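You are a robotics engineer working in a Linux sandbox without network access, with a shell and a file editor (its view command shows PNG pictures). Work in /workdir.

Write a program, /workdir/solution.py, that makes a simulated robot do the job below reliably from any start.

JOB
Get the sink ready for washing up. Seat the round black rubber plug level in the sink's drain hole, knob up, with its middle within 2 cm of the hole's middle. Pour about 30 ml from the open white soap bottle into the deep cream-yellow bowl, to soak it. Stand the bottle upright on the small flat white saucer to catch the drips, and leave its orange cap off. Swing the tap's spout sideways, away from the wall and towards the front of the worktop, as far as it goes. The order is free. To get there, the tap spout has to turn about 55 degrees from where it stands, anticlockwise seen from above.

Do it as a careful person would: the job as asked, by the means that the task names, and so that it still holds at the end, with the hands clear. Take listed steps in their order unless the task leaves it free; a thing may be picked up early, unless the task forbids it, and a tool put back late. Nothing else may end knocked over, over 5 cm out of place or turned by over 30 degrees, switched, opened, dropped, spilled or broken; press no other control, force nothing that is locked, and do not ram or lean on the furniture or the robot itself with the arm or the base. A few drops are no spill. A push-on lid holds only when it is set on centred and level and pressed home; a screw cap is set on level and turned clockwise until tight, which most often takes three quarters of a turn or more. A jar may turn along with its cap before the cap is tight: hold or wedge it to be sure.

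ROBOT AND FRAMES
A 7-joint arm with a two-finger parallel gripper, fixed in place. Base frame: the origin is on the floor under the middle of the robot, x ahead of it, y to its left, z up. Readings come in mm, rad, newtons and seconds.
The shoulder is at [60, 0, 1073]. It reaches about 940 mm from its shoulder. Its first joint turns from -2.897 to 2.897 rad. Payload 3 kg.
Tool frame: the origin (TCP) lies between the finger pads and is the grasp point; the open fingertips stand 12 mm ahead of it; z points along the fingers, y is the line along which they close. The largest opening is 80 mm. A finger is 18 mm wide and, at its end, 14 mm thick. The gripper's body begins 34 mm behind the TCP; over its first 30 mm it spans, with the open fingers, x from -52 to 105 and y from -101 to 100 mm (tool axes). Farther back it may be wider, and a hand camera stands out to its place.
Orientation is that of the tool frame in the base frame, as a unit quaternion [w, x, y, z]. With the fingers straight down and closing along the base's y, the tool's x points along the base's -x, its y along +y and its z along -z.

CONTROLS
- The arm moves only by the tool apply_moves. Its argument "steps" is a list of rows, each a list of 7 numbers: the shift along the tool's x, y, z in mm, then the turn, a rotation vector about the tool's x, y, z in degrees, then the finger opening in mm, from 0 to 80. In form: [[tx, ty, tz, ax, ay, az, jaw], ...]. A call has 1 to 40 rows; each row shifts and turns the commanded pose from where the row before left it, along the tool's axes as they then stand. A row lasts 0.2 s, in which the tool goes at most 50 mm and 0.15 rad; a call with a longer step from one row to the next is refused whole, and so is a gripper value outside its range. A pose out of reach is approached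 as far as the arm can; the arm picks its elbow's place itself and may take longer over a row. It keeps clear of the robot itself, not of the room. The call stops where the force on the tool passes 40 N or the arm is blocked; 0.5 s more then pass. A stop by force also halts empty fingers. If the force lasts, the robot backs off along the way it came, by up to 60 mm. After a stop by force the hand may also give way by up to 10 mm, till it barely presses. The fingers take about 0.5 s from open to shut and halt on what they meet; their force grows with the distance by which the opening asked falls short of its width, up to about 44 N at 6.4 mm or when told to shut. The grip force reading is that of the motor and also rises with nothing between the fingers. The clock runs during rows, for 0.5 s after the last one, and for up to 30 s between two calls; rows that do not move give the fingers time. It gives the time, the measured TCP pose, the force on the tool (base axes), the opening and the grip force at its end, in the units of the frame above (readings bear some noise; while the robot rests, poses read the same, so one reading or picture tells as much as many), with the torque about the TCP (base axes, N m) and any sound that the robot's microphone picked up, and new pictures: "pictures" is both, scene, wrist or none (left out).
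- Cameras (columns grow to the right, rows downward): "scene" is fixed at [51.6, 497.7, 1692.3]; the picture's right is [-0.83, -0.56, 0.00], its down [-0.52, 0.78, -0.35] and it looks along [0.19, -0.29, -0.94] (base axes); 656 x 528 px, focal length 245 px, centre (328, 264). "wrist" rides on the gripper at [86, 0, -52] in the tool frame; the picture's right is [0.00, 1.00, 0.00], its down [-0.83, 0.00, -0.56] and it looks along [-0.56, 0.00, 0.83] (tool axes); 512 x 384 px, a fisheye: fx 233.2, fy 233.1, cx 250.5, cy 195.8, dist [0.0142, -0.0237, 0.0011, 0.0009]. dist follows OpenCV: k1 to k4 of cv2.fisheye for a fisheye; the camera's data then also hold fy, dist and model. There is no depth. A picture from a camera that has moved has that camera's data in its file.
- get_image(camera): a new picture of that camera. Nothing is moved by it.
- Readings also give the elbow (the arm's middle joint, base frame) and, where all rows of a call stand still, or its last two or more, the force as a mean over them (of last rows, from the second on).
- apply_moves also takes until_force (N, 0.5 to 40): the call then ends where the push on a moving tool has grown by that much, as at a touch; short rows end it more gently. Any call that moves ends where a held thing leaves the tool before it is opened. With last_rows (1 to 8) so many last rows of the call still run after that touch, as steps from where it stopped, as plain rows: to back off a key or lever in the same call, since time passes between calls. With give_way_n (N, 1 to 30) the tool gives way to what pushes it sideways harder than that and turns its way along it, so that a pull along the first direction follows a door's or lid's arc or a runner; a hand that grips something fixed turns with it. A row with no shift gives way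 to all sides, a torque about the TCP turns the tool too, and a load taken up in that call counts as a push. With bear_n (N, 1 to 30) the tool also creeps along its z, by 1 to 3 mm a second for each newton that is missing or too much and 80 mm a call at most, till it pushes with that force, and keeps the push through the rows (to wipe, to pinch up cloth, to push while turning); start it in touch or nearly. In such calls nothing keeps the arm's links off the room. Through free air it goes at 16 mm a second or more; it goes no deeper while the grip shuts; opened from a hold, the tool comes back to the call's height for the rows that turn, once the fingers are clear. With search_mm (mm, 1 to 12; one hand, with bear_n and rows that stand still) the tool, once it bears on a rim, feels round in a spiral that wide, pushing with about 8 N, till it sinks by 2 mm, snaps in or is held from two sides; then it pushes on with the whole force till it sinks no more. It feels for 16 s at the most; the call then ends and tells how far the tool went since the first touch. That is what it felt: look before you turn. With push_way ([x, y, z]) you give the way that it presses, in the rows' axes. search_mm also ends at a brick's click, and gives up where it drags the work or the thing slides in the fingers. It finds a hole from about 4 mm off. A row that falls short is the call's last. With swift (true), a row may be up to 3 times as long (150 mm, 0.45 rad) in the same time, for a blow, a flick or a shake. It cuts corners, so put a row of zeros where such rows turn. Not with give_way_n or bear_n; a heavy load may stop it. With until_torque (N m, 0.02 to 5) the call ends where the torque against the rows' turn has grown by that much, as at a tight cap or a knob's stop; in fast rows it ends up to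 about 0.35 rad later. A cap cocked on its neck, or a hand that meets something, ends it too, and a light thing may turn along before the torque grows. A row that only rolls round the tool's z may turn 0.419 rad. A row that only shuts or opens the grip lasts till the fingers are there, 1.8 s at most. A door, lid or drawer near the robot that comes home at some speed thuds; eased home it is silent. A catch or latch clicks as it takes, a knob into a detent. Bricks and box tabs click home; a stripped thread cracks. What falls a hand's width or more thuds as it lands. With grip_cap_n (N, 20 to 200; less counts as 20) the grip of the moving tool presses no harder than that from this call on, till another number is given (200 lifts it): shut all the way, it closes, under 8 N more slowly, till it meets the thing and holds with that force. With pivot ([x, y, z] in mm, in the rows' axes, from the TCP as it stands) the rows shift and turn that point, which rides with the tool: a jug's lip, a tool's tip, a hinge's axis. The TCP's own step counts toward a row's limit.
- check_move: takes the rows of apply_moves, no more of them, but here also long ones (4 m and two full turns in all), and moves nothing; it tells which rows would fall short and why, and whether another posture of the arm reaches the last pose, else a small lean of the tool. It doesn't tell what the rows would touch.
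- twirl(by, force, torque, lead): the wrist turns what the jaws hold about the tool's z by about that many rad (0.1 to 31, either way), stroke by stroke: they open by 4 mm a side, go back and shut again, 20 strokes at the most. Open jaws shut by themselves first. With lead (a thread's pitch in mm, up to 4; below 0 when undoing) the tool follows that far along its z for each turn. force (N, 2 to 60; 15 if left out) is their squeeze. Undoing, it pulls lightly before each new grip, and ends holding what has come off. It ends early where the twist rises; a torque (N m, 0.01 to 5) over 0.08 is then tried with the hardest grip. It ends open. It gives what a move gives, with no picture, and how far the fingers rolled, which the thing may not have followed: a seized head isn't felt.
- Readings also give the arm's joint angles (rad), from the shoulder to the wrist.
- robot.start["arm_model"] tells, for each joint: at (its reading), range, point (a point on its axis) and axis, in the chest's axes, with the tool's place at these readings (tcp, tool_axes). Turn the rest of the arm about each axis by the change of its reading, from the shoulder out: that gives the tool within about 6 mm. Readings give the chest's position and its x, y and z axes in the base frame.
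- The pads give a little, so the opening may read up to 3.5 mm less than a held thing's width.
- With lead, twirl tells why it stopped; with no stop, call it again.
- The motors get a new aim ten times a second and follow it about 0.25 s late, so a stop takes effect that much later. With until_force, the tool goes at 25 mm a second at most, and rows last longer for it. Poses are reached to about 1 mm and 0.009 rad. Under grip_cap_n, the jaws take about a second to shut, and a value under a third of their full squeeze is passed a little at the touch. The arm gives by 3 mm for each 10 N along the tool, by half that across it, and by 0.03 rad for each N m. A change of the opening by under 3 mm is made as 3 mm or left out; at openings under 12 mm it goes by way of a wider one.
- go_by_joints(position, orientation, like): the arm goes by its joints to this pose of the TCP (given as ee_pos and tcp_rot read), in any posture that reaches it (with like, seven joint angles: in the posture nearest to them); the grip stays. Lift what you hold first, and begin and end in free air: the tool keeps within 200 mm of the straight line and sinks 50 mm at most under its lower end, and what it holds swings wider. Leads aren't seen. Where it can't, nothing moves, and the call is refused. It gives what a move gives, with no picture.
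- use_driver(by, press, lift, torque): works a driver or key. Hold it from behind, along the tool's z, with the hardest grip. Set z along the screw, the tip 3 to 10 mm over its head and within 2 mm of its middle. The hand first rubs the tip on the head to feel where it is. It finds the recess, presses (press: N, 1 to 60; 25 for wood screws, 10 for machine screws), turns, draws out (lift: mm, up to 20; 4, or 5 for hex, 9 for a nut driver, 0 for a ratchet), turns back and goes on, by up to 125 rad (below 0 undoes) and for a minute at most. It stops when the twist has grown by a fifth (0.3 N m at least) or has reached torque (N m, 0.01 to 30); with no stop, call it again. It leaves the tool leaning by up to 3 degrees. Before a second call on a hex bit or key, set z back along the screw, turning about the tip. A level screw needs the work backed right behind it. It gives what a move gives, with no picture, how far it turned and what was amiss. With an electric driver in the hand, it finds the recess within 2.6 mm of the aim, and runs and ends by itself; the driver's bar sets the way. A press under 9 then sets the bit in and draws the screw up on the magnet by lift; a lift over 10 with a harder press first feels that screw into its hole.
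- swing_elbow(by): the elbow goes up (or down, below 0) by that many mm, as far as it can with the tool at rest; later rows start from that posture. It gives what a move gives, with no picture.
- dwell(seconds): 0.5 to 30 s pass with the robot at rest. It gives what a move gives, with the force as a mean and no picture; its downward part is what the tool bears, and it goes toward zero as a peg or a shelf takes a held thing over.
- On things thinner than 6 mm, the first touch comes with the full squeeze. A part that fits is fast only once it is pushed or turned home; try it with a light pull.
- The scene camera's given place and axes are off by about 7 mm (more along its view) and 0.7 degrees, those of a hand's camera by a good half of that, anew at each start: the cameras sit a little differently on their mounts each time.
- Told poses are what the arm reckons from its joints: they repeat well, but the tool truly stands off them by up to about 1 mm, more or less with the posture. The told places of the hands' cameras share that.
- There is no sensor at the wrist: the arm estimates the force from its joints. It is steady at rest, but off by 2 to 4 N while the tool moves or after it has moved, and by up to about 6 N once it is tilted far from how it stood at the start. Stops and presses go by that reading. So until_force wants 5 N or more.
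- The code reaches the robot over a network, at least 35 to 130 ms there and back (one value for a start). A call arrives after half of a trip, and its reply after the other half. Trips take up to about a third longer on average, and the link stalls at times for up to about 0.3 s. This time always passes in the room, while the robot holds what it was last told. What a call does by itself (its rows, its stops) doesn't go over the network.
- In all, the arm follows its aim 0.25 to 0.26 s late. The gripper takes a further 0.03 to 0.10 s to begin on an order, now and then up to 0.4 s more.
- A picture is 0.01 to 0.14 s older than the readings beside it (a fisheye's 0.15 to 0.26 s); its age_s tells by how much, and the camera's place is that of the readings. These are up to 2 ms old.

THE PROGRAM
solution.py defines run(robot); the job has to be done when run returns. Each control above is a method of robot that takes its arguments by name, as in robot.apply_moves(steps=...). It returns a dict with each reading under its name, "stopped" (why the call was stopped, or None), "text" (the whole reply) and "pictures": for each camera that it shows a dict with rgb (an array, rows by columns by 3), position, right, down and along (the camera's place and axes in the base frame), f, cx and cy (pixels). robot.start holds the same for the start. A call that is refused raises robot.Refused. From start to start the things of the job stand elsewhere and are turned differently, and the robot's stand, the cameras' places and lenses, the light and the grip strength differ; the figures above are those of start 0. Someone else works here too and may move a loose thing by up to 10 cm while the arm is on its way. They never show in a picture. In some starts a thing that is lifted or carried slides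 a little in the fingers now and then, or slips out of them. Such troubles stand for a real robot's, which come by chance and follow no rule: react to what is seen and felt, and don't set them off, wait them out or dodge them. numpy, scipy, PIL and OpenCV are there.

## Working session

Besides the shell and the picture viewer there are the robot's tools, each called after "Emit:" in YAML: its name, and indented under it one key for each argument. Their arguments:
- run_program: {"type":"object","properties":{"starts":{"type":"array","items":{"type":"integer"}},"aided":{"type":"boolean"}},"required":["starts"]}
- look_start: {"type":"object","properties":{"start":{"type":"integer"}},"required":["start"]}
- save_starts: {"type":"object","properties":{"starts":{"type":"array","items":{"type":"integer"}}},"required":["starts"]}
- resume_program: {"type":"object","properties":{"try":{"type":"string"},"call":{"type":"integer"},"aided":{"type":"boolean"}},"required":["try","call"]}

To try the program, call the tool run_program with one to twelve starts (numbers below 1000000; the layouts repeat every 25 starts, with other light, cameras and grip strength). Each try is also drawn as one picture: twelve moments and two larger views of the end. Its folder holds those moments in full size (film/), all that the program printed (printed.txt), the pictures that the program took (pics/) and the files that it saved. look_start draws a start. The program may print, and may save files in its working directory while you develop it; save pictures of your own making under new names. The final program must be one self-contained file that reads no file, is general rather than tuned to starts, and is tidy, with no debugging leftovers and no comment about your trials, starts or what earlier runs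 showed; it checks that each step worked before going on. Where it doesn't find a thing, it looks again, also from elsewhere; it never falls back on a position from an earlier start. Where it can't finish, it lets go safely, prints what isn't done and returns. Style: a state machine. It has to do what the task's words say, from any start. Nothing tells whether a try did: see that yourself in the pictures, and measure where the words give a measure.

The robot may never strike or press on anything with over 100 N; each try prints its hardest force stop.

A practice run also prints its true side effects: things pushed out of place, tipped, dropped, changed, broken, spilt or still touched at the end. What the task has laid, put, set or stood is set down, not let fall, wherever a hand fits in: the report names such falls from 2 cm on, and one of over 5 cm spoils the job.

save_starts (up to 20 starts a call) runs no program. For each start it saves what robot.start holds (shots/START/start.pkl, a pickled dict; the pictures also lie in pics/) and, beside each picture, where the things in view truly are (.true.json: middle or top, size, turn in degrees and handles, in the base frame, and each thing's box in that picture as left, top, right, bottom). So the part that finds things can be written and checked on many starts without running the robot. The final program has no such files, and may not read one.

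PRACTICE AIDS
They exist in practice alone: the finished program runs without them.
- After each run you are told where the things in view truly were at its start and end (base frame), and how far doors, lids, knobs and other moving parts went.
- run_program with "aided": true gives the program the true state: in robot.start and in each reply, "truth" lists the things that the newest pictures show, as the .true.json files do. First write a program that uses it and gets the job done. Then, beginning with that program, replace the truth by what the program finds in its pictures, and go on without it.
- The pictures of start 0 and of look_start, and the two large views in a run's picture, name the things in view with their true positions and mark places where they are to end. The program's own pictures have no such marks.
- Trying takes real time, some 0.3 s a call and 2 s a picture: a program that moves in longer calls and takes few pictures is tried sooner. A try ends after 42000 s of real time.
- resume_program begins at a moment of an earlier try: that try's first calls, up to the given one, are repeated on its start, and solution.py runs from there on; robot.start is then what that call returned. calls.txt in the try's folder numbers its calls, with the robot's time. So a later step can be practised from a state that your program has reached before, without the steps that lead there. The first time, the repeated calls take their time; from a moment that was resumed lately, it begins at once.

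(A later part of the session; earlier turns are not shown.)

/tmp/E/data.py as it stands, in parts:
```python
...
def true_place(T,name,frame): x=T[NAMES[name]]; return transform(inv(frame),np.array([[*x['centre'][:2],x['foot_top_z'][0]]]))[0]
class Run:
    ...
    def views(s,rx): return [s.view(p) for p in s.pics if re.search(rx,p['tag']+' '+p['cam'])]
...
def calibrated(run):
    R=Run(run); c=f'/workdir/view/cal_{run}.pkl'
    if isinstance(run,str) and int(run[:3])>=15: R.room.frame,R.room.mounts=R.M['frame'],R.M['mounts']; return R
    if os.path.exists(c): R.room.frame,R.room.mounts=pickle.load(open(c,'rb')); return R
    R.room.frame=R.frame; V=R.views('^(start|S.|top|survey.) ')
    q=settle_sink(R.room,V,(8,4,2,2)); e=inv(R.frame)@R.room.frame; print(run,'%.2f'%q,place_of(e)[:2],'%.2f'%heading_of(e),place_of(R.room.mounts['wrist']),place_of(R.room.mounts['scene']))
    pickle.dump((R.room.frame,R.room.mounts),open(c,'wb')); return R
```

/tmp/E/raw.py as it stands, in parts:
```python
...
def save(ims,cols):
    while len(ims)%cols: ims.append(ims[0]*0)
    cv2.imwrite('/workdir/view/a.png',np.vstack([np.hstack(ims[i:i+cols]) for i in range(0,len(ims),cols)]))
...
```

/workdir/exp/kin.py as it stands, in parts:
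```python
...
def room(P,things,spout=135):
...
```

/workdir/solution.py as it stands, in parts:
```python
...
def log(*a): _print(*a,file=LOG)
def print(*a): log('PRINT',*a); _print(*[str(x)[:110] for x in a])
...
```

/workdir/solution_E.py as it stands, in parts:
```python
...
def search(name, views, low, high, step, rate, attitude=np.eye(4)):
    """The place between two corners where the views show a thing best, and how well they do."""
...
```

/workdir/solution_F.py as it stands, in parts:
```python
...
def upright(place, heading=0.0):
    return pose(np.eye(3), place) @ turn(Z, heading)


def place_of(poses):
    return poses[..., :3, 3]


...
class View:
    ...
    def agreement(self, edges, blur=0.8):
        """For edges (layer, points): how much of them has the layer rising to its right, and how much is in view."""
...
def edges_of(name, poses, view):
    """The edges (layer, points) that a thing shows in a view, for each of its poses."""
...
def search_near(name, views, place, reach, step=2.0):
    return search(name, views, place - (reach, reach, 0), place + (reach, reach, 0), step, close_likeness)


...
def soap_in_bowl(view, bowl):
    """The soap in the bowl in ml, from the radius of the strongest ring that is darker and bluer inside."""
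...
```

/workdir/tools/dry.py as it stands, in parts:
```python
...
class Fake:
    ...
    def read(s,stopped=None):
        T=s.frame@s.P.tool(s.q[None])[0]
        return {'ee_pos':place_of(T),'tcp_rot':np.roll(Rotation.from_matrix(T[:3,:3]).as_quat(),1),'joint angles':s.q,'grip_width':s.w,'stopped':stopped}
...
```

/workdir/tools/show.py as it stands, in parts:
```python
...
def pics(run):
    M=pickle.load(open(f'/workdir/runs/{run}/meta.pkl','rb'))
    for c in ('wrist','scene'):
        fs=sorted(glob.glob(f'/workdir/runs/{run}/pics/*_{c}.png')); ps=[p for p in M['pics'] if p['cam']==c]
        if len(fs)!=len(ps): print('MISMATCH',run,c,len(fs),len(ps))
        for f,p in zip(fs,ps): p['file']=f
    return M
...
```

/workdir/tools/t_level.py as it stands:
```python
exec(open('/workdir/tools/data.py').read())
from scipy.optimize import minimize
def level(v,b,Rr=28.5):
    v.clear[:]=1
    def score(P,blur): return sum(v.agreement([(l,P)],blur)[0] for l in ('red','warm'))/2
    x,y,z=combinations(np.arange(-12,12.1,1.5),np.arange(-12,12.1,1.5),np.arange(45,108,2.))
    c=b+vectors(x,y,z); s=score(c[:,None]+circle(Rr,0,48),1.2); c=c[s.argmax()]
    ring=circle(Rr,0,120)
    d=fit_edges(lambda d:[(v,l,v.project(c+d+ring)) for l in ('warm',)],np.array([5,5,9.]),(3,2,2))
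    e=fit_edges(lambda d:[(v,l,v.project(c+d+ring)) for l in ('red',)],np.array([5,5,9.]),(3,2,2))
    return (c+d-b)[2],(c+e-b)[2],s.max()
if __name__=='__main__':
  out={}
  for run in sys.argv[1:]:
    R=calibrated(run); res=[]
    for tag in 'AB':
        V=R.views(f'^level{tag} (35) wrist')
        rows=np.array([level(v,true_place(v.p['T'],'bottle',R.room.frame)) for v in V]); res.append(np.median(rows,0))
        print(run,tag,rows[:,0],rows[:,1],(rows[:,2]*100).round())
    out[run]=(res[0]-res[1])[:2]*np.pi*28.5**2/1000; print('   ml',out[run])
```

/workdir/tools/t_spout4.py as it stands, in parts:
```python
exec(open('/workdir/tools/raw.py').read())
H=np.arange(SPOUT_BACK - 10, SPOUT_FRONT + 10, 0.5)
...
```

Emit:
run_program:
  starts: [136,137,138,139,140,141,142,143,144,146,147,145]
  aided: true

```text
start 136: the program ran to its end; ended at 271 s after 206 calls; force stops 0; side effects: none; picture: runs/042_start136/film.png
truly, at the start (base frame, mm): sink plug middle [429.0, 313.0, 915.0], turned -64.0 degrees; kitchen sink bowl top [365.0, 608.0, 749.0], turned -135.0 degrees; dish soap bottle middle [715.0, 326.0, 996.0], turned -25.0 degrees; yellow cereal bowl middle [552.0, 231.0, 932.0], turned -41.0 degrees; saucer middle [897.0, -130.0, 912.0], turned -177.0 degrees; tap spout middle [536.0, 608.0, 1085.0], turned to 20.0 degrees (shut -10.0, open 75.0); kitchen tap lever middle [607.0, 537.0, 1000.0], turned to -0.0 degrees (shut 0.0, open 28.0)
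truly, at the end (base frame, mm): sink plug middle [429.0, 313.0, 915.0], turned -64.0 degrees; kitchen sink bowl top [365.0, 608.0, 749.0], turned -135.0 degrees; dish soap bottle middle [898.0, -125.0, 1002.0], turned -90.0 degrees; yellow cereal bowl middle [552.0, 231.0, 932.0], turned -41.0 degrees; saucer middle [897.0, -130.0, 912.0], turned -177.0 degrees; tap spout middle [536.0, 608.0, 1085.0], turned to 20.0 degrees (shut -10.0, open 75.0); kettle switch middle [1141.0, 81.0, 938.0], turned to 0.0 degrees (shut 0.0, open 14.0); kettle lid middle [1128.0, 184.0, 1126.0], turned to -0.0 degrees (shut 0.0, open 80.0); electric kettle middle [1132.0, 153.0, 1021.0], turned -83.0 degrees; hob power key middle [1096.0, -392.0, 906.0], slid to -0.0 (shut 0.0, open 2.0)
truly, parts that move: tap spout turns from -10 (shut) to 75 (open) degrees: 20 at the start, 20 to 20 on the way, 20 at the end; kitchen tap lever turns from 0 (shut) to 28 (open) degrees: -0 at the start, -0 to -0 on the way, -0 at the end; kettle lid turns from 0 (shut) to 80 (open) degrees: -0 at the start, -0 to -0 on the way, -0 at the end; hob power key slides from 0 (shut) to 2 (open) mm: -0 at the start, -0 to -0 on the way, -0 at the end; hob minus key slides from 0 (shut) to 2 (open) mm: -0 at the start, -0 to -0 on the way, -0 at the end; hob plus key slides from 0 (shut) to 2 (open) mm: -0 at the start, -0 to -0 on the way, -0 at the end; dishwasher program dial turns from 0 (shut) to 240 (open) degrees: 0 at the start, 0 to 0 on the way, 0 at the end; kettle switch turns from 0 (shut) to 14 (open) degrees: 0 at the start, 0 to 0 on the way, 0 at the end
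Poured about 31 ml.
All done.

start 137: the program ran to its end; ended at 269 s after 196 calls; force stops 0; side effects: none; picture: runs/042_start137/film.png
truly, at the start (base frame, mm): sink plug middle [477.0, 385.0, 915.0], turned -94.0 degrees; kitchen sink bowl top [294.0, 537.0, 749.0], turned -135.0 degrees; dish soap bottle middle [641.0, 457.0, 996.0], turned -121.0 degrees; yellow cereal bowl middle [546.0, 156.0, 932.0], turned -125.0 degrees; saucer middle [891.0, -148.0, 912.0], turned -35.0 degrees; tap spout middle [465.0, 537.0, 1085.0], turned to 20.0 degrees (shut -10.0, open 75.0); kitchen tap lever middle [536.0, 466.0, 1000.0], turned to -0.0 degrees (shut 0.0, open 28.0); sink wall cupboard flap middle [335.0, 526.0, 1719.0], turned to 0.0 degrees (shut 0.0, open 88.0)
truly, at the end (base frame, mm): sink plug middle [477.0, 385.0, 915.0], turned -94.0 degrees; kitchen sink bowl top [294.0, 537.0, 749.0], turned -135.0 degrees; dish soap bottle middle [889.0, -146.0, 1002.0], turned 164.0 degrees; yellow cereal bowl middle [546.0, 156.0, 932.0], turned -125.0 degrees; saucer middle [891.0, -148.0, 912.0], turned -35.0 degrees; tap spout middle [465.0, 537.0, 1085.0], turned to 20.0 degrees (shut -10.0, open 75.0); kettle lid middle [1058.0, 114.0, 1126.0], turned to -0.0 degrees (shut 0.0, open 80.0); kettle switch middle [1070.0, 10.0, 938.0], turned to 0.0 degrees (shut 0.0, open 14.0); electric kettle middle [1062.0, 82.0, 1021.0], turned -83.0 degrees; kettle base middle [1058.0, 113.0, 911.0], turned -83.0 degrees; hob power key middle [1025.0, -462.0, 906.0], slid to -0.0 (shut 0.0, open 2.0)
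truly, parts that move: tap spout turns from -10 (shut) to 75 (open) degrees: 20 at the start, 20 to 20 on the way, 20 at the end; kitchen tap lever turns from 0 (shut) to 28 (open) degrees: -0 at the start, -0 to -0 on the way, -0 at the end; sink wall cupboard flap turns from 0 (shut) to 88 (open) degrees: 0 at the start, 0 to 0 on the way, 0 at the end; kettle lid turns from 0 (shut) to 80 (open) degrees: -0 at the start, -0 to -0 on the way, -0 at the end; kettle switch turns from 0 (shut) to 14 (open) degrees: 0 at the start, 0 to 0 on the way, 0 at the end; hob power key slides from 0 (shut) to 2 (open) mm: -0 at the start, -0 to -0 on the way, -0 at the end; hob minus key slides from 0 (shut) to 2 (open) mm: -0 at the start, -0 to -0 on the way, -0 at the end; hob plus key slides from 0 (shut) to 2 (open) mm: -0 at the start, -0 to -0 on the way, -0 at the end
Poured about 31 ml.
All done.

start 138: the program ran to its end; ended at 353 s after 239 calls; force stops 0; side effects: none; picture: runs/042_start138/film.png
truly, at the start (base frame, mm): sink plug middle [619.0, 413.0, 915.0], turned 170.0 degrees; kitchen sink bowl top [294.0, 608.0, 749.0], turned -135.0 degrees; dish soap bottle middle [494.0, 461.0, 996.0], turned -128.0 degrees; yellow cereal bowl middle [549.0, 269.0, 932.0], turned 43.0 degrees; saucer middle [650.0, 32.0, 912.0], turned -33.0 degrees; tap spout middle [465.0, 608.0, 1085.0], turned to 20.0 degrees (shut -10.0, open 75.0); kitchen tap lever middle [536.0, 537.0, 1000.0], turned to -0.0 degrees (shut 0.0, open 28.0); sink wall cupboard flap middle [335.0, 596.0, 1719.0], turned to 0.0 degrees (shut 0.0, open 88.0)
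truly, at the end (base frame, mm): sink plug middle [619.0, 413.0, 915.0], turned 170.0 degrees; dish soap bottle middle [656.0, 34.0, 1002.0], turned -170.0 degrees; yellow cereal bowl middle [549.0, 269.0, 932.0], turned 43.0 degrees; saucer middle [650.0, 32.0, 912.0], turned -33.0 degrees; tap spout middle [465.0, 608.0, 1085.0], turned to 20.0 degrees (shut -10.0, open 75.0); dishwasher program dial middle [617.0, -93.0, 760.0], turned to 0.0 degrees (shut 0.0, open 240.0); lid middle [750.0, 354.0, 910.0], turned -135.0 degrees
truly, parts that move: tap spout turns from -10 (shut) to 75 (open) degrees: 20 at the start, 20 to 20 on the way, 20 at the end; kitchen tap lever turns from 0 (shut) to 28 (open) degrees: -0 at the start, -0 to -0 on the way, -0 at the end; sink wall cupboard flap turns from 0 (shut) to 88 (open) degrees: 0 at the start, 0 to 0 on the way, 0 at the end; dishwasher program dial turns from 0 (shut) to 240 (open) degrees: 0 at the start, 0 to 0 on the way, 0 at the end; kettle lid turns from 0 (shut) to 80 (open) degrees: -0 at the start, -0 to -0 on the way, -0 at the end; kettle switch turns from 0 (shut) to 14 (open) degrees: 0 at the start, 0 to 0 on the way, 0 at the end
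Poured about 31 ml.
All done.

start 139: the program ran to its end; ended at 288 s after 208 calls; force stops 0; side effects: none; picture: runs/042_start139/film.png
truly, at the start (base frame, mm): sink plug middle [409.0, 221.0, 915.0], turned 52.0 degrees; kitchen sink bowl top [294.0, 537.0, 749.0], turned -135.0 degrees; dish soap bottle middle [634.0, 278.0, 996.0], turned 106.0 degrees; yellow cereal bowl middle [536.0, 132.0, 932.0], turned -128.0 degrees; saucer middle [763.0, -70.0, 912.0], turned -80.0 degrees; tap spout middle [465.0, 537.0, 1085.0], turned to 20.0 degrees (shut -10.0, open 75.0); sink wall cupboard flap middle [335.0, 526.0, 1719.0], turned to 0.0 degrees (shut 0.0, open 88.0); kitchen tap lever middle [536.0, 466.0, 1000.0], turned to -0.0 degrees (shut 0.0, open 28.0)
truly, at the end (base frame, mm): sink plug middle [409.0, 221.0, 915.0], turned 52.0 degrees; dish soap bottle middle [762.0, -70.0, 1002.0], turned 60.0 degrees; yellow cereal bowl middle [536.0, 132.0, 932.0], turned -128.0 degrees; saucer middle [763.0, -70.0, 912.0], turned -80.0 degrees; tap spout middle [465.0, 537.0, 1085.0], turned to 20.0 degrees (shut -10.0, open 75.0); kettle lid middle [1058.0, 114.0, 1126.0], turned to -0.0 degrees (shut 0.0, open 80.0); electric kettle middle [1062.0, 82.0, 1021.0], turned -83.0 degrees; kettle switch middle [1070.0, 10.0, 938.0], turned to 0.0 degrees (shut 0.0, open 14.0); dishwasher program dial middle [617.0, -163.0, 760.0], turned to 0.0 degrees (shut 0.0, open 240.0); kettle base middle [1058.0, 113.0, 911.0], turned -83.0 degrees; lid middle [750.0, 283.0, 910.0], turned -135.0 degrees
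truly, parts that move: tap spout turns from -10 (shut) to 75 (open) degrees: 20 at the start, 20 to 20 on the way, 20 at the end; sink wall cupboard flap turns from 0 (shut) to 88 (open) degrees: 0 at the start, 0 to 0 on the way, 0 at the end; kitchen tap lever turns from 0 (shut) to 28 (open) degrees: -0 at the start, -0 to -0 on the way, -0 at the end; kettle lid turns from 0 (shut) to 80 (open) degrees: -0 at the start, -0 to -0 on the way, -0 at the end; dishwasher program dial turns from 0 (shut) to 240 (open) degrees: 0 at the start, 0 to 0 on the way, 0 at the end; kettle switch turns from 0 (shut) to 14 (open) degrees: 0 at the start, 0 to 0 on the way, 0 at the end; hob power key slides from 0 (shut) to 2 (open) mm: -0 at the start, -0 to -0 on the way, -0 at the end
Once more: the bottle has been moved.
Poured about 31 ml.
All done.

start 140: the program ran to its end; ended at 483 s after 328 calls; force stops 0; side effects: none; picture: runs/042_start140/film.png
truly, at the start (base frame, mm): sink plug middle [567.0, 310.0, 915.0], turned -82.0 degrees; kitchen sink bowl top [400.0, 502.0, 749.0], turned -135.0 degrees; dish soap bottle middle [663.0, 245.0, 996.0], turned 116.0 degrees; yellow cereal bowl middle [646.0, 46.0, 932.0], turned -45.0 degrees; saucer middle [771.0, -146.0, 912.0], turned 75.0 degrees; tap spout middle [571.0, 502.0, 1085.0], turned to 20.0 degrees (shut -10.0, open 75.0)
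truly, at the end (base frame, mm): sink plug middle [567.0, 310.0, 915.0], turned -82.0 degrees; kitchen sink bowl top [400.0, 502.0, 749.0], turned -135.0 degrees; dish soap bottle middle [771.0, -137.0, 1002.0], turned 43.0 degrees; yellow cereal bowl middle [646.0, 46.0, 932.0], turned -45.0 degrees; saucer middle [771.0, -146.0, 912.0], turned 75.0 degrees; tap spout middle [571.0, 502.0, 1085.0], turned to 20.0 degrees (shut -10.0, open 75.0); lid middle [856.0, 248.0, 910.0], turned -135.0 degrees; kettle lid middle [1164.0, 79.0, 1126.0], turned to -0.0 degrees (shut 0.0, open 80.0)
truly, parts that move: tap spout turns from -10 (shut) to 75 (open) degrees: 20 at the start, 20 to 20 on the way, 20 at the end; kitchen tap lever turns from 0 (shut) to 28 (open) degrees: -0 at the start, -0 to -0 on the way, -0 at the end; kettle lid turns from 0 (shut) to 80 (open) degrees: -0 at the start, -0 to -0 on the way, -0 at the end; kettle switch turns from 0 (shut) to 14 (open) degrees: 0 at the start, 0 to 0 on the way, 0 at the end; dishwasher program dial turns from 0 (shut) to 240 (open) degrees: 0 at the start, 0 to 0 on the way, 0 at the end; dishwasher start button slides from 0 (shut) to 2 (open) mm: -0 at the start, -0 to -0 on the way, -0 at the end
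Once more: the bottle has been moved.
pour: the bottle has slid down in the fingers
pour: stopped in row 6: the held thing left the tool; the commanded pose is now the measured one
Poured about 30 ml.
All done.

start 141: the program ran to its end; ended at 267 s after 198 calls; force stops 0; side effects: none; picture: runs/042_start141/film.png
truly, at the start (base frame, mm): sink plug middle [620.0, -153.0, 915.0], turned -101.0 degrees; kitchen sink bowl top [638.0, 72.0, 749.0], turned -180.0 degrees; dish soap bottle middle [756.0, -366.0, 996.0], turned 178.0 degrees; yellow cereal bowl middle [528.0, -416.0, 932.0], turned 63.0 degrees; saucer middle [493.0, -615.0, 912.0], turned -36.0 degrees; tap spout middle [759.0, -49.0, 1085.0], turned to 20.0 degrees (shut -10.0, open 75.0)
truly, at the end (base frame, mm): sink plug middle [620.0, -153.0, 915.0], turned -101.0 degrees; dish soap bottle middle [490.0, -615.0, 1002.0], turned 154.0 degrees; yellow cereal bowl middle [528.0, -416.0, 932.0], turned 63.0 degrees; saucer middle [493.0, -615.0, 912.0], turned -36.0 degrees; tap spout middle [759.0, -49.0, 1085.0], turned to 20.0 degrees (shut -10.0, open 75.0); dishwasher program dial middle [371.0, -652.0, 760.0], turned to 0.0 degrees (shut 0.0, open 240.0); lid middle [780.0, -430.0, 910.0], turned -180.0 degrees; kettle lid middle [878.0, -768.0, 1126.0], turned to -0.0 degrees (shut 0.0, open 80.0)
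truly, parts that move: tap spout turns from -10 (shut) to 75 (open) degrees: 20 at the start, 20 to 20 on the way, 20 at the end; kitchen tap lever turns from 0 (shut) to 28 (open) degrees: -0 at the start, -0 to -0 on the way, -0 at the end; kettle lid turns from 0 (shut) to 80 (open) degrees: -0 at the start, -0 to -0 on the way, -0 at the end; dishwasher program dial turns from 0 (shut) to 240 (open) degrees: 0 at the start, 0 to 0 on the way, 0 at the end; kettle switch turns from 0 (shut) to 14 (open) degrees: 0 at the start, 0 to 0 on the way, 0 at the end
Poured about 30 ml.
All done.

start 142: the program ran to its end; ended at 272 s after 210 calls; force stops 0; side effects: none; picture: runs/042_start142/film.png
truly, at the start (base frame, mm): sink plug middle [537.0, 161.0, 915.0], turned 173.0 degrees; kitchen sink bowl top [588.0, 472.0, 749.0], turned -180.0 degrees; dish soap bottle middle [662.0, 117.0, 996.0], turned 30.0 degrees; yellow cereal bowl middle [524.0, -6.0, 932.0], turned 96.0 degrees; saucer middle [517.0, -386.0, 912.0], turned -26.0 degrees; tap spout middle [709.0, 351.0, 1085.0], turned to 20.0 degrees (shut -10.0, open 75.0)
truly, at the end (base frame, mm): sink plug middle [537.0, 161.0, 915.0], turned 173.0 degrees; kitchen sink bowl top [588.0, 472.0, 749.0], turned -180.0 degrees; dish soap bottle middle [513.0, -384.0, 1002.0], turned -15.0 degrees; yellow cereal bowl middle [524.0, -6.0, 932.0], turned 96.0 degrees; saucer middle [517.0, -386.0, 912.0], turned -27.0 degrees; tap spout middle [709.0, 351.0, 1085.0], turned to 20.0 degrees (shut -10.0, open 75.0); kettle lid middle [828.0, -368.0, 1126.0], turned to -0.0 degrees (shut 0.0, open 80.0); kettle switch middle [764.0, -450.0, 938.0], turned to 0.0 degrees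 (shut 0.0, open 14.0); electric kettle middle [809.0, -393.0, 1021.0], turned -128.0 degrees; kettle base middle [828.0, -368.0, 911.0], turned -128.0 degrees
truly, parts that move: tap spout turns from -10 (shut) to 75 (open) degrees: 20 at the start, 20 to 20 on the way, 20 at the end; kitchen tap lever turns from 0 (shut) to 28 (open) degrees: -0 at the start, -0 to -0 on the way, -0 at the end; kettle lid turns from 0 (shut) to 80 (open) degrees: -0 at the start, -0 to -0 on the way, -0 at the end; kettle switch turns from 0 (shut) to 14 (open) degrees: 0 at the start, 0 to 0 on the way, 0 at the end; dishwasher program dial turns from 0 (shut) to 240 (open) degrees: 0 at the start, 0 to 0 on the way, 0 at the end
Poured about 31 ml.
All done.

start 143: the program ran to its end; ended at 261 s after 200 calls; force stops 0; side effects: none; picture: runs/042_start143/film.png
truly, at the start (base frame, mm): sink plug middle [340.0, 387.0, 915.0], turned 99.0 degrees; kitchen sink bowl top [223.0, 608.0, 749.0], turned -135.0 degrees; dish soap bottle middle [641.0, 258.0, 996.0], turned 28.0 degrees; yellow cereal bowl middle [463.0, 214.0, 932.0], turned -60.0 degrees; saucer middle [795.0, -86.0, 912.0], turned 62.0 degrees; tap spout middle [395.0, 608.0, 1085.0], turned to 20.0 degrees (shut -10.0, open 75.0)
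truly, at the end (base frame, mm): sink plug middle [340.0, 387.0, 915.0], turned 99.0 degrees; kitchen sink bowl top [223.0, 608.0, 749.0], turned -135.0 degrees; dish soap bottle middle [793.0, -88.0, 1002.0], turned -16.0 degrees; yellow cereal bowl middle [463.0, 214.0, 932.0], turned -60.0 degrees; saucer middle [795.0, -86.0, 912.0], turned 62.0 degrees; tap spout middle [395.0, 608.0, 1085.0], turned to 20.0 degrees (shut -10.0, open 75.0); kettle switch middle [1000.0, 81.0, 938.0], turned to 0.0 degrees (shut 0.0, open 14.0); kettle lid middle [987.0, 184.0, 1126.0], turned to -0.0 degrees (shut 0.0, open 80.0); electric kettle middle [991.0, 153.0, 1021.0], turned -83.0 degrees; kettle base middle [987.0, 184.0, 911.0], turned -83.0 degrees
truly, parts that move: tap spout turns from -10 (shut) to 75 (open) degrees: 20 at the start, 20 to 20 on the way, 20 at the end; kitchen tap lever turns from 0 (shut) to 28 (open) degrees: -0 at the start, -0 to -0 on the way, -0 at the end; kettle lid turns from 0 (shut) to 80 (open) degrees: -0 at the start, -0 to -0 on the way, -0 at the end; kettle switch turns from 0 (shut) to 14 (open) degrees: 0 at the start, 0 to 0 on the way, 0 at the end
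Poured about 33 ml.
All done.

start 144: the program ran to its end; ended at 371 s after 259 calls; force stops 0; side effects: none; picture: runs/042_start144/film.png
truly, at the start (base frame, mm): sink plug middle [435.0, 499.0, 915.0], turned -69.0 degrees; kitchen sink bowl top [82.0, 750.0, 749.0], turned -135.0 degrees; dish soap bottle middle [496.0, 408.0, 996.0], turned -160.0 degrees; yellow cereal bowl middle [367.0, 319.0, 932.0], turned -90.0 degrees; saucer middle [657.0, 151.0, 912.0], turned -127.0 degrees; tap spout middle [253.0, 749.0, 1085.0], turned to 20.0 degrees (shut -10.0, open 75.0)
truly, at the end (base frame, mm): sink plug middle [435.0, 499.0, 915.0], turned -69.0 degrees; kitchen sink bowl top [82.0, 750.0, 749.0], turned -135.0 degrees; dish soap bottle middle [655.0, 152.0, 1002.0], turned 164.0 degrees; yellow cereal bowl middle [367.0, 319.0, 932.0], turned -90.0 degrees; saucer middle [657.0, 151.0, 912.0], turned -127.0 degrees; tap spout middle [253.0, 749.0, 1085.0], turned to 20.0 degrees (shut -10.0, open 75.0); kettle lid middle [846.0, 326.0, 1126.0], turned to -0.0 degrees (shut 0.0, open 80.0); electric kettle middle [849.0, 294.0, 1021.0], turned -83.0 degrees; kettle switch middle [858.0, 222.0, 938.0], turned to 0.0 degrees (shut 0.0, open 14.0); kettle base middle [846.0, 325.0, 911.0], turned -83.0 degrees; lid middle [537.0, 495.0, 910.0], turned -135.0 degrees
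truly, parts that move: tap spout turns from -10 (shut) to 75 (open) degrees: 20 at the start, 20 to 20 on the way, 20 at the end; kitchen tap lever turns from 0 (shut) to 28 (open) degrees: -0 at the start, -0 to -0 on the way, -0 at the end; kettle switch turns from 0 (shut) to 14 (open) degrees: 0 at the start, 0 to 0 on the way, 0 at the end; kettle lid turns from 0 (shut) to 80 (open) degrees: -0 at the start, -0 to -0 on the way, -0 at the end
grasp: the bottle has slid down in the fingers
Poured about 32 ml.
All done.

start 146: the program ran to its end; ended at 266 s after 199 calls; force stops 0; side effects: none; picture: runs/042_start146/film.png
truly, at the start (base frame, mm): sink plug middle [376.0, 280.0, 915.0], turned 129.0 degrees; kitchen sink bowl top [223.0, 608.0, 749.0], turned -135.0 degrees; dish soap bottle middle [584.0, 413.0, 996.0], turned 130.0 degrees; yellow cereal bowl middle [496.0, 153.0, 932.0], turned 139.0 degrees; saucer middle [762.0, -45.0, 912.0], turned 99.0 degrees; tap spout middle [395.0, 608.0, 1085.0], turned to 20.0 degrees (shut -10.0, open 75.0); sink wall cupboard flap middle [265.0, 596.0, 1719.0], turned to 0.0 degrees (shut 0.0, open 88.0); kitchen tap lever middle [465.0, 537.0, 1000.0], turned to -0.0 degrees (shut 0.0, open 28.0)
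truly, at the end (base frame, mm): sink plug middle [376.0, 280.0, 915.0], turned 129.0 degrees; kitchen sink bowl top [223.0, 608.0, 749.0], turned -135.0 degrees; dish soap bottle middle [763.0, -41.0, 1002.0], turned 90.0 degrees; yellow cereal bowl middle [496.0, 153.0, 932.0], turned 139.0 degrees; saucer middle [762.0, -45.0, 912.0], turned 99.0 degrees; tap spout middle [395.0, 608.0, 1085.0], turned to 20.0 degrees (shut -10.0, open 75.0); kettle lid middle [987.0, 184.0, 1126.0], turned to -0.0 degrees (shut 0.0, open 80.0); kettle switch middle [1000.0, 81.0, 938.0], turned to 0.0 degrees (shut 0.0, open 14.0); electric kettle middle [991.0, 153.0, 1021.0], turned -83.0 degrees; kettle base middle [987.0, 184.0, 911.0], turned -83.0 degrees; dishwasher program dial middle [547.0, -93.0, 760.0], turned to 0.0 degrees (shut 0.0, open 240.0)
truly, parts that move: tap spout turns from -10 (shut) to 75 (open) degrees: 20 at the start, 20 to 20 on the way, 20 at the end; sink wall cupboard flap turns from 0 (shut) to 88 (open) degrees: 0 at the start, 0 to 0 on the way, 0 at the end; kitchen tap lever turns from 0 (shut) to 28 (open) degrees: -0 at the start, -0 to -0 on the way, -0 at the end; kettle lid turns from 0 (shut) to 80 (open) degrees: -0 at the start, -0 to -0 on the way, -0 at the end; kettle switch turns from 0 (shut) to 14 (open) degrees: 0 at the start, 0 to 0 on the way, 0 at the end; dishwasher program dial turns from 0 (shut) to 240 (open) degrees: 0 at the start, 0 to 0 on the way, 0 at the end
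Poured about 30 ml.
All done.

start 147: the program ran to its end; ended at 275 s after 205 calls; force stops 0; side effects: none; picture: runs/042_start147/film.png
truly, at the start (base frame, mm): sink plug middle [515.0, 426.0, 915.0], turned 43.0 degrees; kitchen sink bowl top [223.0, 608.0, 749.0], turned -135.0 degrees; dish soap bottle middle [587.0, 492.0, 996.0], turned 38.0 degrees; yellow cereal bowl middle [505.0, 146.0, 932.0], turned -130.0 degrees; saucer middle [800.0, -34.0, 912.0], turned -180.0 degrees; tap spout middle [395.0, 608.0, 1085.0], turned to 20.0 degrees (shut -10.0, open 75.0)
truly, at the end (base frame, mm): sink plug middle [515.0, 426.0, 915.0], turned 43.0 degrees; kitchen sink bowl top [223.0, 608.0, 749.0], turned -135.0 degrees; dish soap bottle middle [800.0, -32.0, 1002.0], turned -7.0 degrees; yellow cereal bowl middle [505.0, 146.0, 932.0], turned -130.0 degrees; saucer middle [800.0, -34.0, 912.0], turned -180.0 degrees; tap spout middle [395.0, 608.0, 1085.0], turned to 20.0 degrees (shut -10.0, open 75.0); kettle lid middle [987.0, 184.0, 1126.0], turned to -0.0 degrees (shut 0.0, open 80.0); kettle switch middle [1000.0, 81.0, 938.0], turned to 0.0 degrees (shut 0.0, open 14.0); electric kettle middle [991.0, 153.0, 1021.0], turned -83.0 degrees; kettle base middle [987.0, 184.0, 911.0], turned -83.0 degrees
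truly, parts that move: tap spout turns from -10 (shut) to 75 (open) degrees: 20 at the start, 20 to 20 on the way, 20 at the end; kitchen tap lever turns from 0 (shut) to 28 (open) degrees: -0 at the start, -0 to -0 on the way, -0 at the end; kettle lid turns from 0 (shut) to 80 (open) degrees: -0 at the start, -0 to -0 on the way, -0 at the end; kettle switch turns from 0 (shut) to 14 (open) degrees: 0 at the start, 0 to 0 on the way, 0 at the end
Poured about 31 ml.
All done.

start 145: the program ran to its end; ended at 319 s after 250 calls; force stops 0; side effects: none; picture: runs/042_start145/film.png
truly, at the start (base frame, mm): sink plug middle [428.0, 494.0, 915.0], turned -126.0 degrees; kitchen sink bowl top [294.0, 679.0, 749.0], turned -135.0 degrees; dish soap bottle middle [602.0, 626.0, 996.0], turned 163.0 degrees; yellow cereal bowl middle [631.0, 352.0, 932.0], turned 56.0 degrees; saucer middle [803.0, 134.0, 912.0], turned -37.0 degrees; tap spout middle [465.0, 678.0, 1085.0], turned to 20.0 degrees (shut -10.0, open 75.0)
truly, at the end (base frame, mm): sink plug middle [428.0, 494.0, 915.0], turned -126.0 degrees; kitchen sink bowl top [294.0, 679.0, 749.0], turned -135.0 degrees; dish soap bottle middle [800.0, 135.0, 1002.0], turned -176.0 degrees; yellow cereal bowl middle [631.0, 352.0, 932.0], turned 56.0 degrees; saucer middle [803.0, 134.0, 912.0], turned -37.0 degrees; tap spout middle [465.0, 678.0, 1085.0], turned to 20.0 degrees (shut -10.0, open 75.0); kettle lid middle [1058.0, 255.0, 1126.0], turned to -0.0 degrees (shut 0.0, open 80.0); electric kettle middle [1062.0, 224.0, 1021.0], turned -83.0 degrees; kettle switch middle [1070.0, 152.0, 938.0], turned to 0.0 degrees (shut 0.0, open 14.0); lid middle [749.0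, 424.0, 910.0], turned -135.0 degrees; kettle base middle [1058.0, 255.0, 911.0], turned -83.0 degrees; kettle plug middle [1036.0, 400.0, 918.0], turned -12.0 degrees
truly, parts that move: tap spout turns from -10 (shut) to 75 (open) degrees: 20 at the start, 20 to 20 on the way, 20 at the end; kitchen tap lever turns from 0 (shut) to 28 (open) degrees: -0 at the start, -0 to -0 on the way, -0 at the end; kettle lid turns from 0 (shut) to 80 (open) degrees: -0 at the start, -0 to -0 on the way, -0 at the end; kettle switch turns from 0 (shut) to 14 (open) degrees: 0 at the start, 0 to 0 on the way, 0 at the end
Poured about 29 ml.
All done.
```

```bash
cd /workdir && cp solution_F.py solution.py && export OMP_NUM_THREADS=1 OPENBLAS_NUM_THREADS=1 && cat > tools/t_level2.py <<'P'
__name__='x'; exec(open('/workdir/tools/t_level.py').read())
for run in sys.argv[1:]:
    R=calibrated(run); res=[]
    for tag in 'AB':
        V=R.views(f'^level{tag} (35) wrist')
        if V: res.append(np.median([level(v,true_place(v.p['T'],'bottle',R.room.frame)) for v in V],0))
    L=open(f'/workdir/runs/{run}/log.txt').read(); S=[float(x) for x in re.findall(r'soap_in_bowl (\S+)',L)]; S=[round(x) for x in S if x>0]
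    print(run[9:],'level %.0f'%res[0][0] if res else '','true ml',((res[0]-res[1])[:2]*np.pi*28.5**2/1000) if len(res)==2 else None,'fit',[round(r[2],2).item() for r in res],re.findall(r'Poured about (\d+)',L),S,flush=True)
P
python tools/t_level2.py $(ls runs | grep ^042)
```

```text
136 level 83 true ml [29. 27.] fit [0.93, 0.97] ['31'] [1, 1, 3, 5, 13, 17, 17, 17, 22, 22, 22, 27, 30]
137 level 85 true ml [34.1 32.7] fit [0.94, 0.98] ['31'] [2, 5, 10, 11, 10, 11, 27, 26, 27]
138 level 85 true ml [30.2 31.2] fit [0.96, 0.97] ['31'] [2, 13, 17, 20, 22, 22, 22, 27, 27, 31]
139 level 90 true ml [29.7 34.4] fit [0.13, 0.97] ['31'] [3, 9, 15, 15, 15, 15, 24, 24, 31]
140 level 100 true ml [69.6 68.9] fit [0.13, 0.97] ['30'] [4, 1, 6, 12, 12, 13, 22, 23, 23, 30]
141 level 87 true ml [30.1 27.9] fit [0.96, 0.97] ['30'] [1, 4, 9, 9, 18, 18, 18, 21, 21, 30]
142 level 73 true ml [31.  31.6] fit [0.96, 0.97] ['31'] [1, 6, 6, 6, 19, 22, 22, 22, 22, 31]
143 level 80 true ml [33.  31.1] fit [0.9, 0.97] ['33'] [1, 4, 12, 14, 15, 24, 23, 23, 23, 23]
144 level 97 true ml [34.5 26.7] fit [0.87, 0.96] ['32'] [1, 1, 1, 6, 6, 6, 19, 19, 21, 25, 25, 25, 25]
145 level 75 true ml [30.1 27.7] fit [0.95, 0.97] ['29'] [1, 4, 13, 17, 17, 18, 17, 24, 24, 29]
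146 level 96 true ml [31.1 29. ] fit [0.93, 0.97] ['30'] [1, 4, 4, 13, 17, 17, 17, 17, 17, 25, 30]
147 level 75 true ml [34.9 36.4] fit [0.93, 0.98] ['31'] [1, 4, 3, 8, 17, 19, 19, 19, 19, 28, 31]
```

```bash
cd /workdir && export OMP_NUM_THREADS=1 OPENBLAS_NUM_THREADS=1; cat > /tmp/far.py <<'P'
__name__='x'; exec(open('/workdir/tools/t_level.py').read()); exec(open('/workdir/tools/raw.py').read())
o=[]
for s in range(136,148):
    R=calibrated(f'042_start{s}'); V=R.views('^survey ')[-4:]; b=true_place(R.pics[-1]['T'],'bowl',R.room.frame); b[2]=902
    v=max(V[:3],key=lambda v:v.agreement(edges_of('bowl',upright(b),v))[0]-norm(place_of(v.camera)[:2]-b[:2])/600); o.append((s,round(soap_in_bowl(v,search_near('bowl',[v],b,8,1)[0]))))
print(o)
R=calibrated('042_start140'); ims=[cv2.resize(v.lens['rgb'][...,::-1],None,fx=.5,fy=.5) for v in R.views('^level. ')]
save(ims,4)
V=R.views('^levelB 35 wrist'); print([np.round(level(v,true_place(v.p['T'],'bottle',R.room.frame)),2) for v in V])
P
python /tmp/far.py; grep -E "STATE pour|PRINT|neck_w" runs/042_start140/log.txt | cut -c1-90 | tr '\n' ';'; for s in 136 137 138 141 142 143 144 145 146 147; do echo -n "$s "; grep neck_w runs/042_start$s/log.txt | tail -1; done
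```

```text
[(136, 23), (137, 11), (138, 7), (139, 22), (140, 18), (141, 23), (142, 18), (143, 15), (144, 0), (145, 0), (146, 20), (147, 0)]
[array([73. , 74.3,  1. ]), array([73.2, 74.5,  1. ]), array([73., 74.,  1.])]
PRINT Once more: the bottle has been moved.;STATE pour soap;PRINT pour: the bottle has slid down in the fingers;STATE pour soap;PRINT pour: stopped in row 6: the held thing left the tool; the commanded pose is now the ;STATE pour soap;   neck_warmth 0.09 tilt 49.5;   neck_warmth 0.08 tilt 61.5;   neck_warmth 0.13 tilt 65.3;   neck_warmth 0.14 tilt 70.3;   neck_warmth 0.14 tilt 72.0;   neck_warmth 0.14 tilt 74.2;   neck_warmth 0.14 tilt 74.2;   neck_warmth 0.13 tilt 76.3;   neck_warmth 0.12 tilt 78.2;   neck_warmth -0.30 tilt 79.5;PRINT Poured about 30 ml.;PRINT All done.;136    neck_warmth -0.51 tilt 81.1
137    neck_warmth -1.10 tilt 81.3
138    neck_warmth -0.21 tilt 80.8
141    neck_warmth -0.17 tilt 79.0
142    neck_warmth -0.41 tilt 81.4
143    neck_warmth -0.32 tilt 81.0
144    neck_warmth -0.29 tilt 77.9
145    neck_warmth -0.44 tilt 82.2
146    neck_warmth -0.53 tilt 79.6
147    neck_warmth -0.28 tilt 81.2
```

View /workdir/view/a.png

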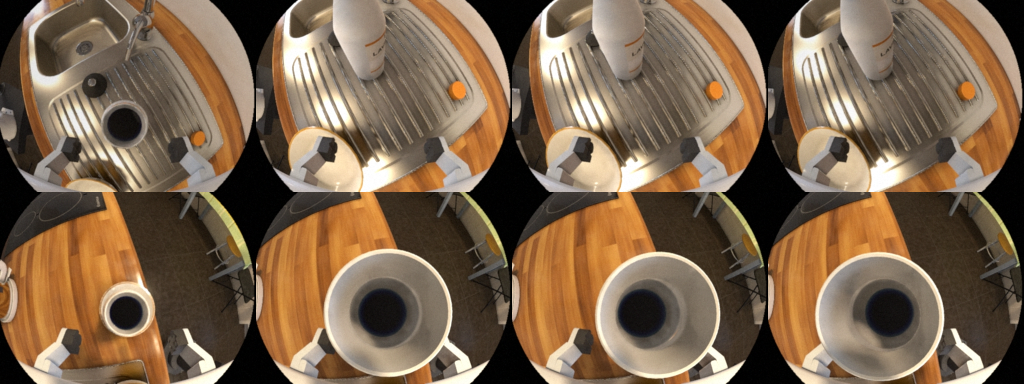

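```bash
cd /workdir && export OMP_NUM_THREADS=1 OPENBLAS_NUM_THREADS=1 && cat > /tmp/l90.py <<'P'
__name__='x'; exec(open('/workdir/tools/t_level.py').read())
for s in (139,140,136,141,146):
    R=calibrated(f'042_start{s}'); r=[]
    for tag in 'AB':
        v=R.views(f'^level{tag} 90 wrist')[0]; r.append(np.array(level(v,v.p['things']['bottle'])))
    print(s,np.round(r,2).tolist(),(r[0]-r[1])[:2]*np.pi*28.5**2/1000)
P
python /tmp/l90.py; cmp solution.py solution_F.py && echo final-in-place
```

```text
139 [[66.01, 66.25, 0.84], [64.14, 65.65, 0.98]] [4.8 1.5]
140 [[69.78, 68.25, 0.81], [61.8, 63.7, 0.98]] [20.4 11.6]
136 [[66.71, 66.65, 0.87], [61.38, 63.11, 0.98]] [13.6  9. ]
141 [[68.97, 70.6, 0.91], [62.84, 65.09, 0.97]] [15.6 14. ]
146 [[66.21, 64.55, 0.74], [61.36, 63.87, 0.97]] [12.4  1.7]
final-in-place
```

```bash
cd /workdir && python - <<'P'
import ast,re,collections
s=open('solution.py').read(); t=ast.parse(s)
words=collections.Counter(re.findall(r'[A-Za-z_]\w*',s))
defs=[n.name for n in ast.walk(t) if isinstance(n,(ast.FunctionDef,ast.ClassDef))]+[x.id for n in t.body if isinstance(n,ast.Assign) for tg in n.targets for x in ast.walk(tg) if isinstance(x,ast.Name)]
print('unused:',[d for d in defs if words[d]<2]); print('long:',sum(len(l)>120 for l in s.split('\n')))
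print([l.strip() for l in s.split('\n') if re.search(r'\b(trial|start \d|debug|TODO|truth|aided|open\()',l)])
P
grep -n "#" solution.py | grep -v -- "-----" | sed 's/.*# /# /' ; diff solution_E.py solution.py
```

```text
unused: []
long: 0
[]
# The kitchen.
# At heading 0 from the tap.
# On the robot's table, in the base frame.
# The loose things, as stacks of (radius, height).
# Of the middle of the plug's disc, when the plug lies on its knob.
# What is carried low can't fall far.
# Above all that stands by the sink.
# The last stretch down is felt.
# The ways to hold a thing: its name, the fingers' opening before and on it, and the grips to choose from.
# Lifts the knob of an upset plug.
# Arcs (layer, radius, height, from, to, points), in degrees anticlockwise from the side that faces the camera.
# The layer rises outwards across an anticlockwise arc and inwards across a clockwise one.
# Where each thing is sought, as corners and a height.
# A pool that looks pale has a wide, thin fringe.
# The likeness from which a thing counts as found, and points that span what it hides.
# How far a thing may sit from its grip: ahead, aside and up, and turned between the pads.
# The goal at hand and the thing to take for it.
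# How to take it, and the state that follows.
# Close views for the next survey.
# Whether the plug was ever in the hand, and last seen at the drain.
# Whether the plug lies on its knob, and along which line it leans.
# How the held thing sits, and how it sat at first.
# Setbacks call for other views.
# Where the chrome mirrors the hand, the sink's edges place it.
# Lower down, the steel mirrors the plug.
# The bottle has turned between the pads.
24c24
< SPOUT_BACK, SPOUT_FRONT = 105.0, 190.0
---
> SPOUT_BACK, SPOUT_FRONT, SPOUT_SWING = 105.0, 190.0, 55.0
133a134,138
> def basin_radius(points):
>     """How far points lie, seen from above, from the rectangle round which the basin's walls run."""
>     return outside(np.abs(points[..., :2] - (5, 0)) - (85, 90))
> 
> 
154,155c159
<         inside = 60 - outside(np.abs(points[..., :2] - (5, 0)) - (85, 90))
<         basin = np.minimum(outside(np.stack([inside, height - PLATE], -1)), height - BASIN_FLOOR)
---
>         basin = np.minimum(outside(np.stack([60 - basin_radius(points), height - PLATE], -1)), height - BASIN_FLOOR)
542a547,557
>     def past_rim(self, points):
>         """Whether the basin's rim leaves points in sight."""
>         way = place_of(self.camera) - points
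>         crossing = points + way * (PLATE - points[..., 2:]) / np.maximum(way[..., 2:], 1)
>         return (points[..., 2] > PLATE - 50) | (self.camera[2, 3] < PLATE) | (basin_radius(crossing) < 73)
> 
>     def faces(self, poses):
>         """Whether things at some poses are seen from their upper side, rather than edge-on or from below."""
>         eye = transform(inv(poses), place_of(self.camera)[None])[..., 0, :]
>         return eye[..., 2] > 0.2 * norm(eye, axis=-1)
> 
555c570
<             seen.append(self.sees(pixels))
---
>             seen.append(self.sees(pixels) & self.past_rim(points))
711c726
<     total, seen = np.sum([view.agreement(edges_of(name, poses, view), blur) for view in views], 0)
---
>     total, seen = sum(np.array(view.agreement(edges_of(name, poses, view), blur)) * view.faces(poses) for view in views)
831c846
<         steps += list((outer - inner)[view.sees(pixels).all(0)])
---
>         steps += list((outer - inner)[(view.sees(pixels) & view.past_rim(rings)).all(0)])
840,841c855,859
< def spout_heading(views):
<     """The heading at which the views show both edges of the spout best, and how well they do."""
---
> def spout_heading(views, expected):
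>     """The heading at which the views show both edges of the spout best, and how well they do.
> 
>     The basin's shiny rim can look much like the spout, so an unexpected heading has to show clearly better.
>     """
853c871,872
<     return headings[scores.argmax()], scores.max()
---
>     best = (scores + 0.1 * (np.abs(headings - expected) < 3)).argmax()
>     return headings[best], scores[best]
1155,1156c1174
<         least = 18 if name == 'plug' and self.upset else hold.width - 4.5  # An upset plug may turn flat to the pads.
<         if not least < self.arm.width < hold.width + 4.5:
---
>         if not self.least_width(hold.width) < self.arm.width < hold.width + 4.5:
1294c1312
<             heading, fit = spout_heading(views)
---
>             heading, fit = spout_heading(views, self.room.spout or SPOUT_FRONT - SPOUT_SWING)
1368a1387,1390
>     def least_width(self, width):
>         """How far the fingers may shut on a thing of some width. An upset plug may turn flat to the pads."""
>         return 18 if self.name == 'plug' and self.upset else width - 4.5
> 
1373c1395
<         if self.arm.width < self.first_width - 4:
---
>         if self.arm.width < self.least_width(self.first_width):
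```

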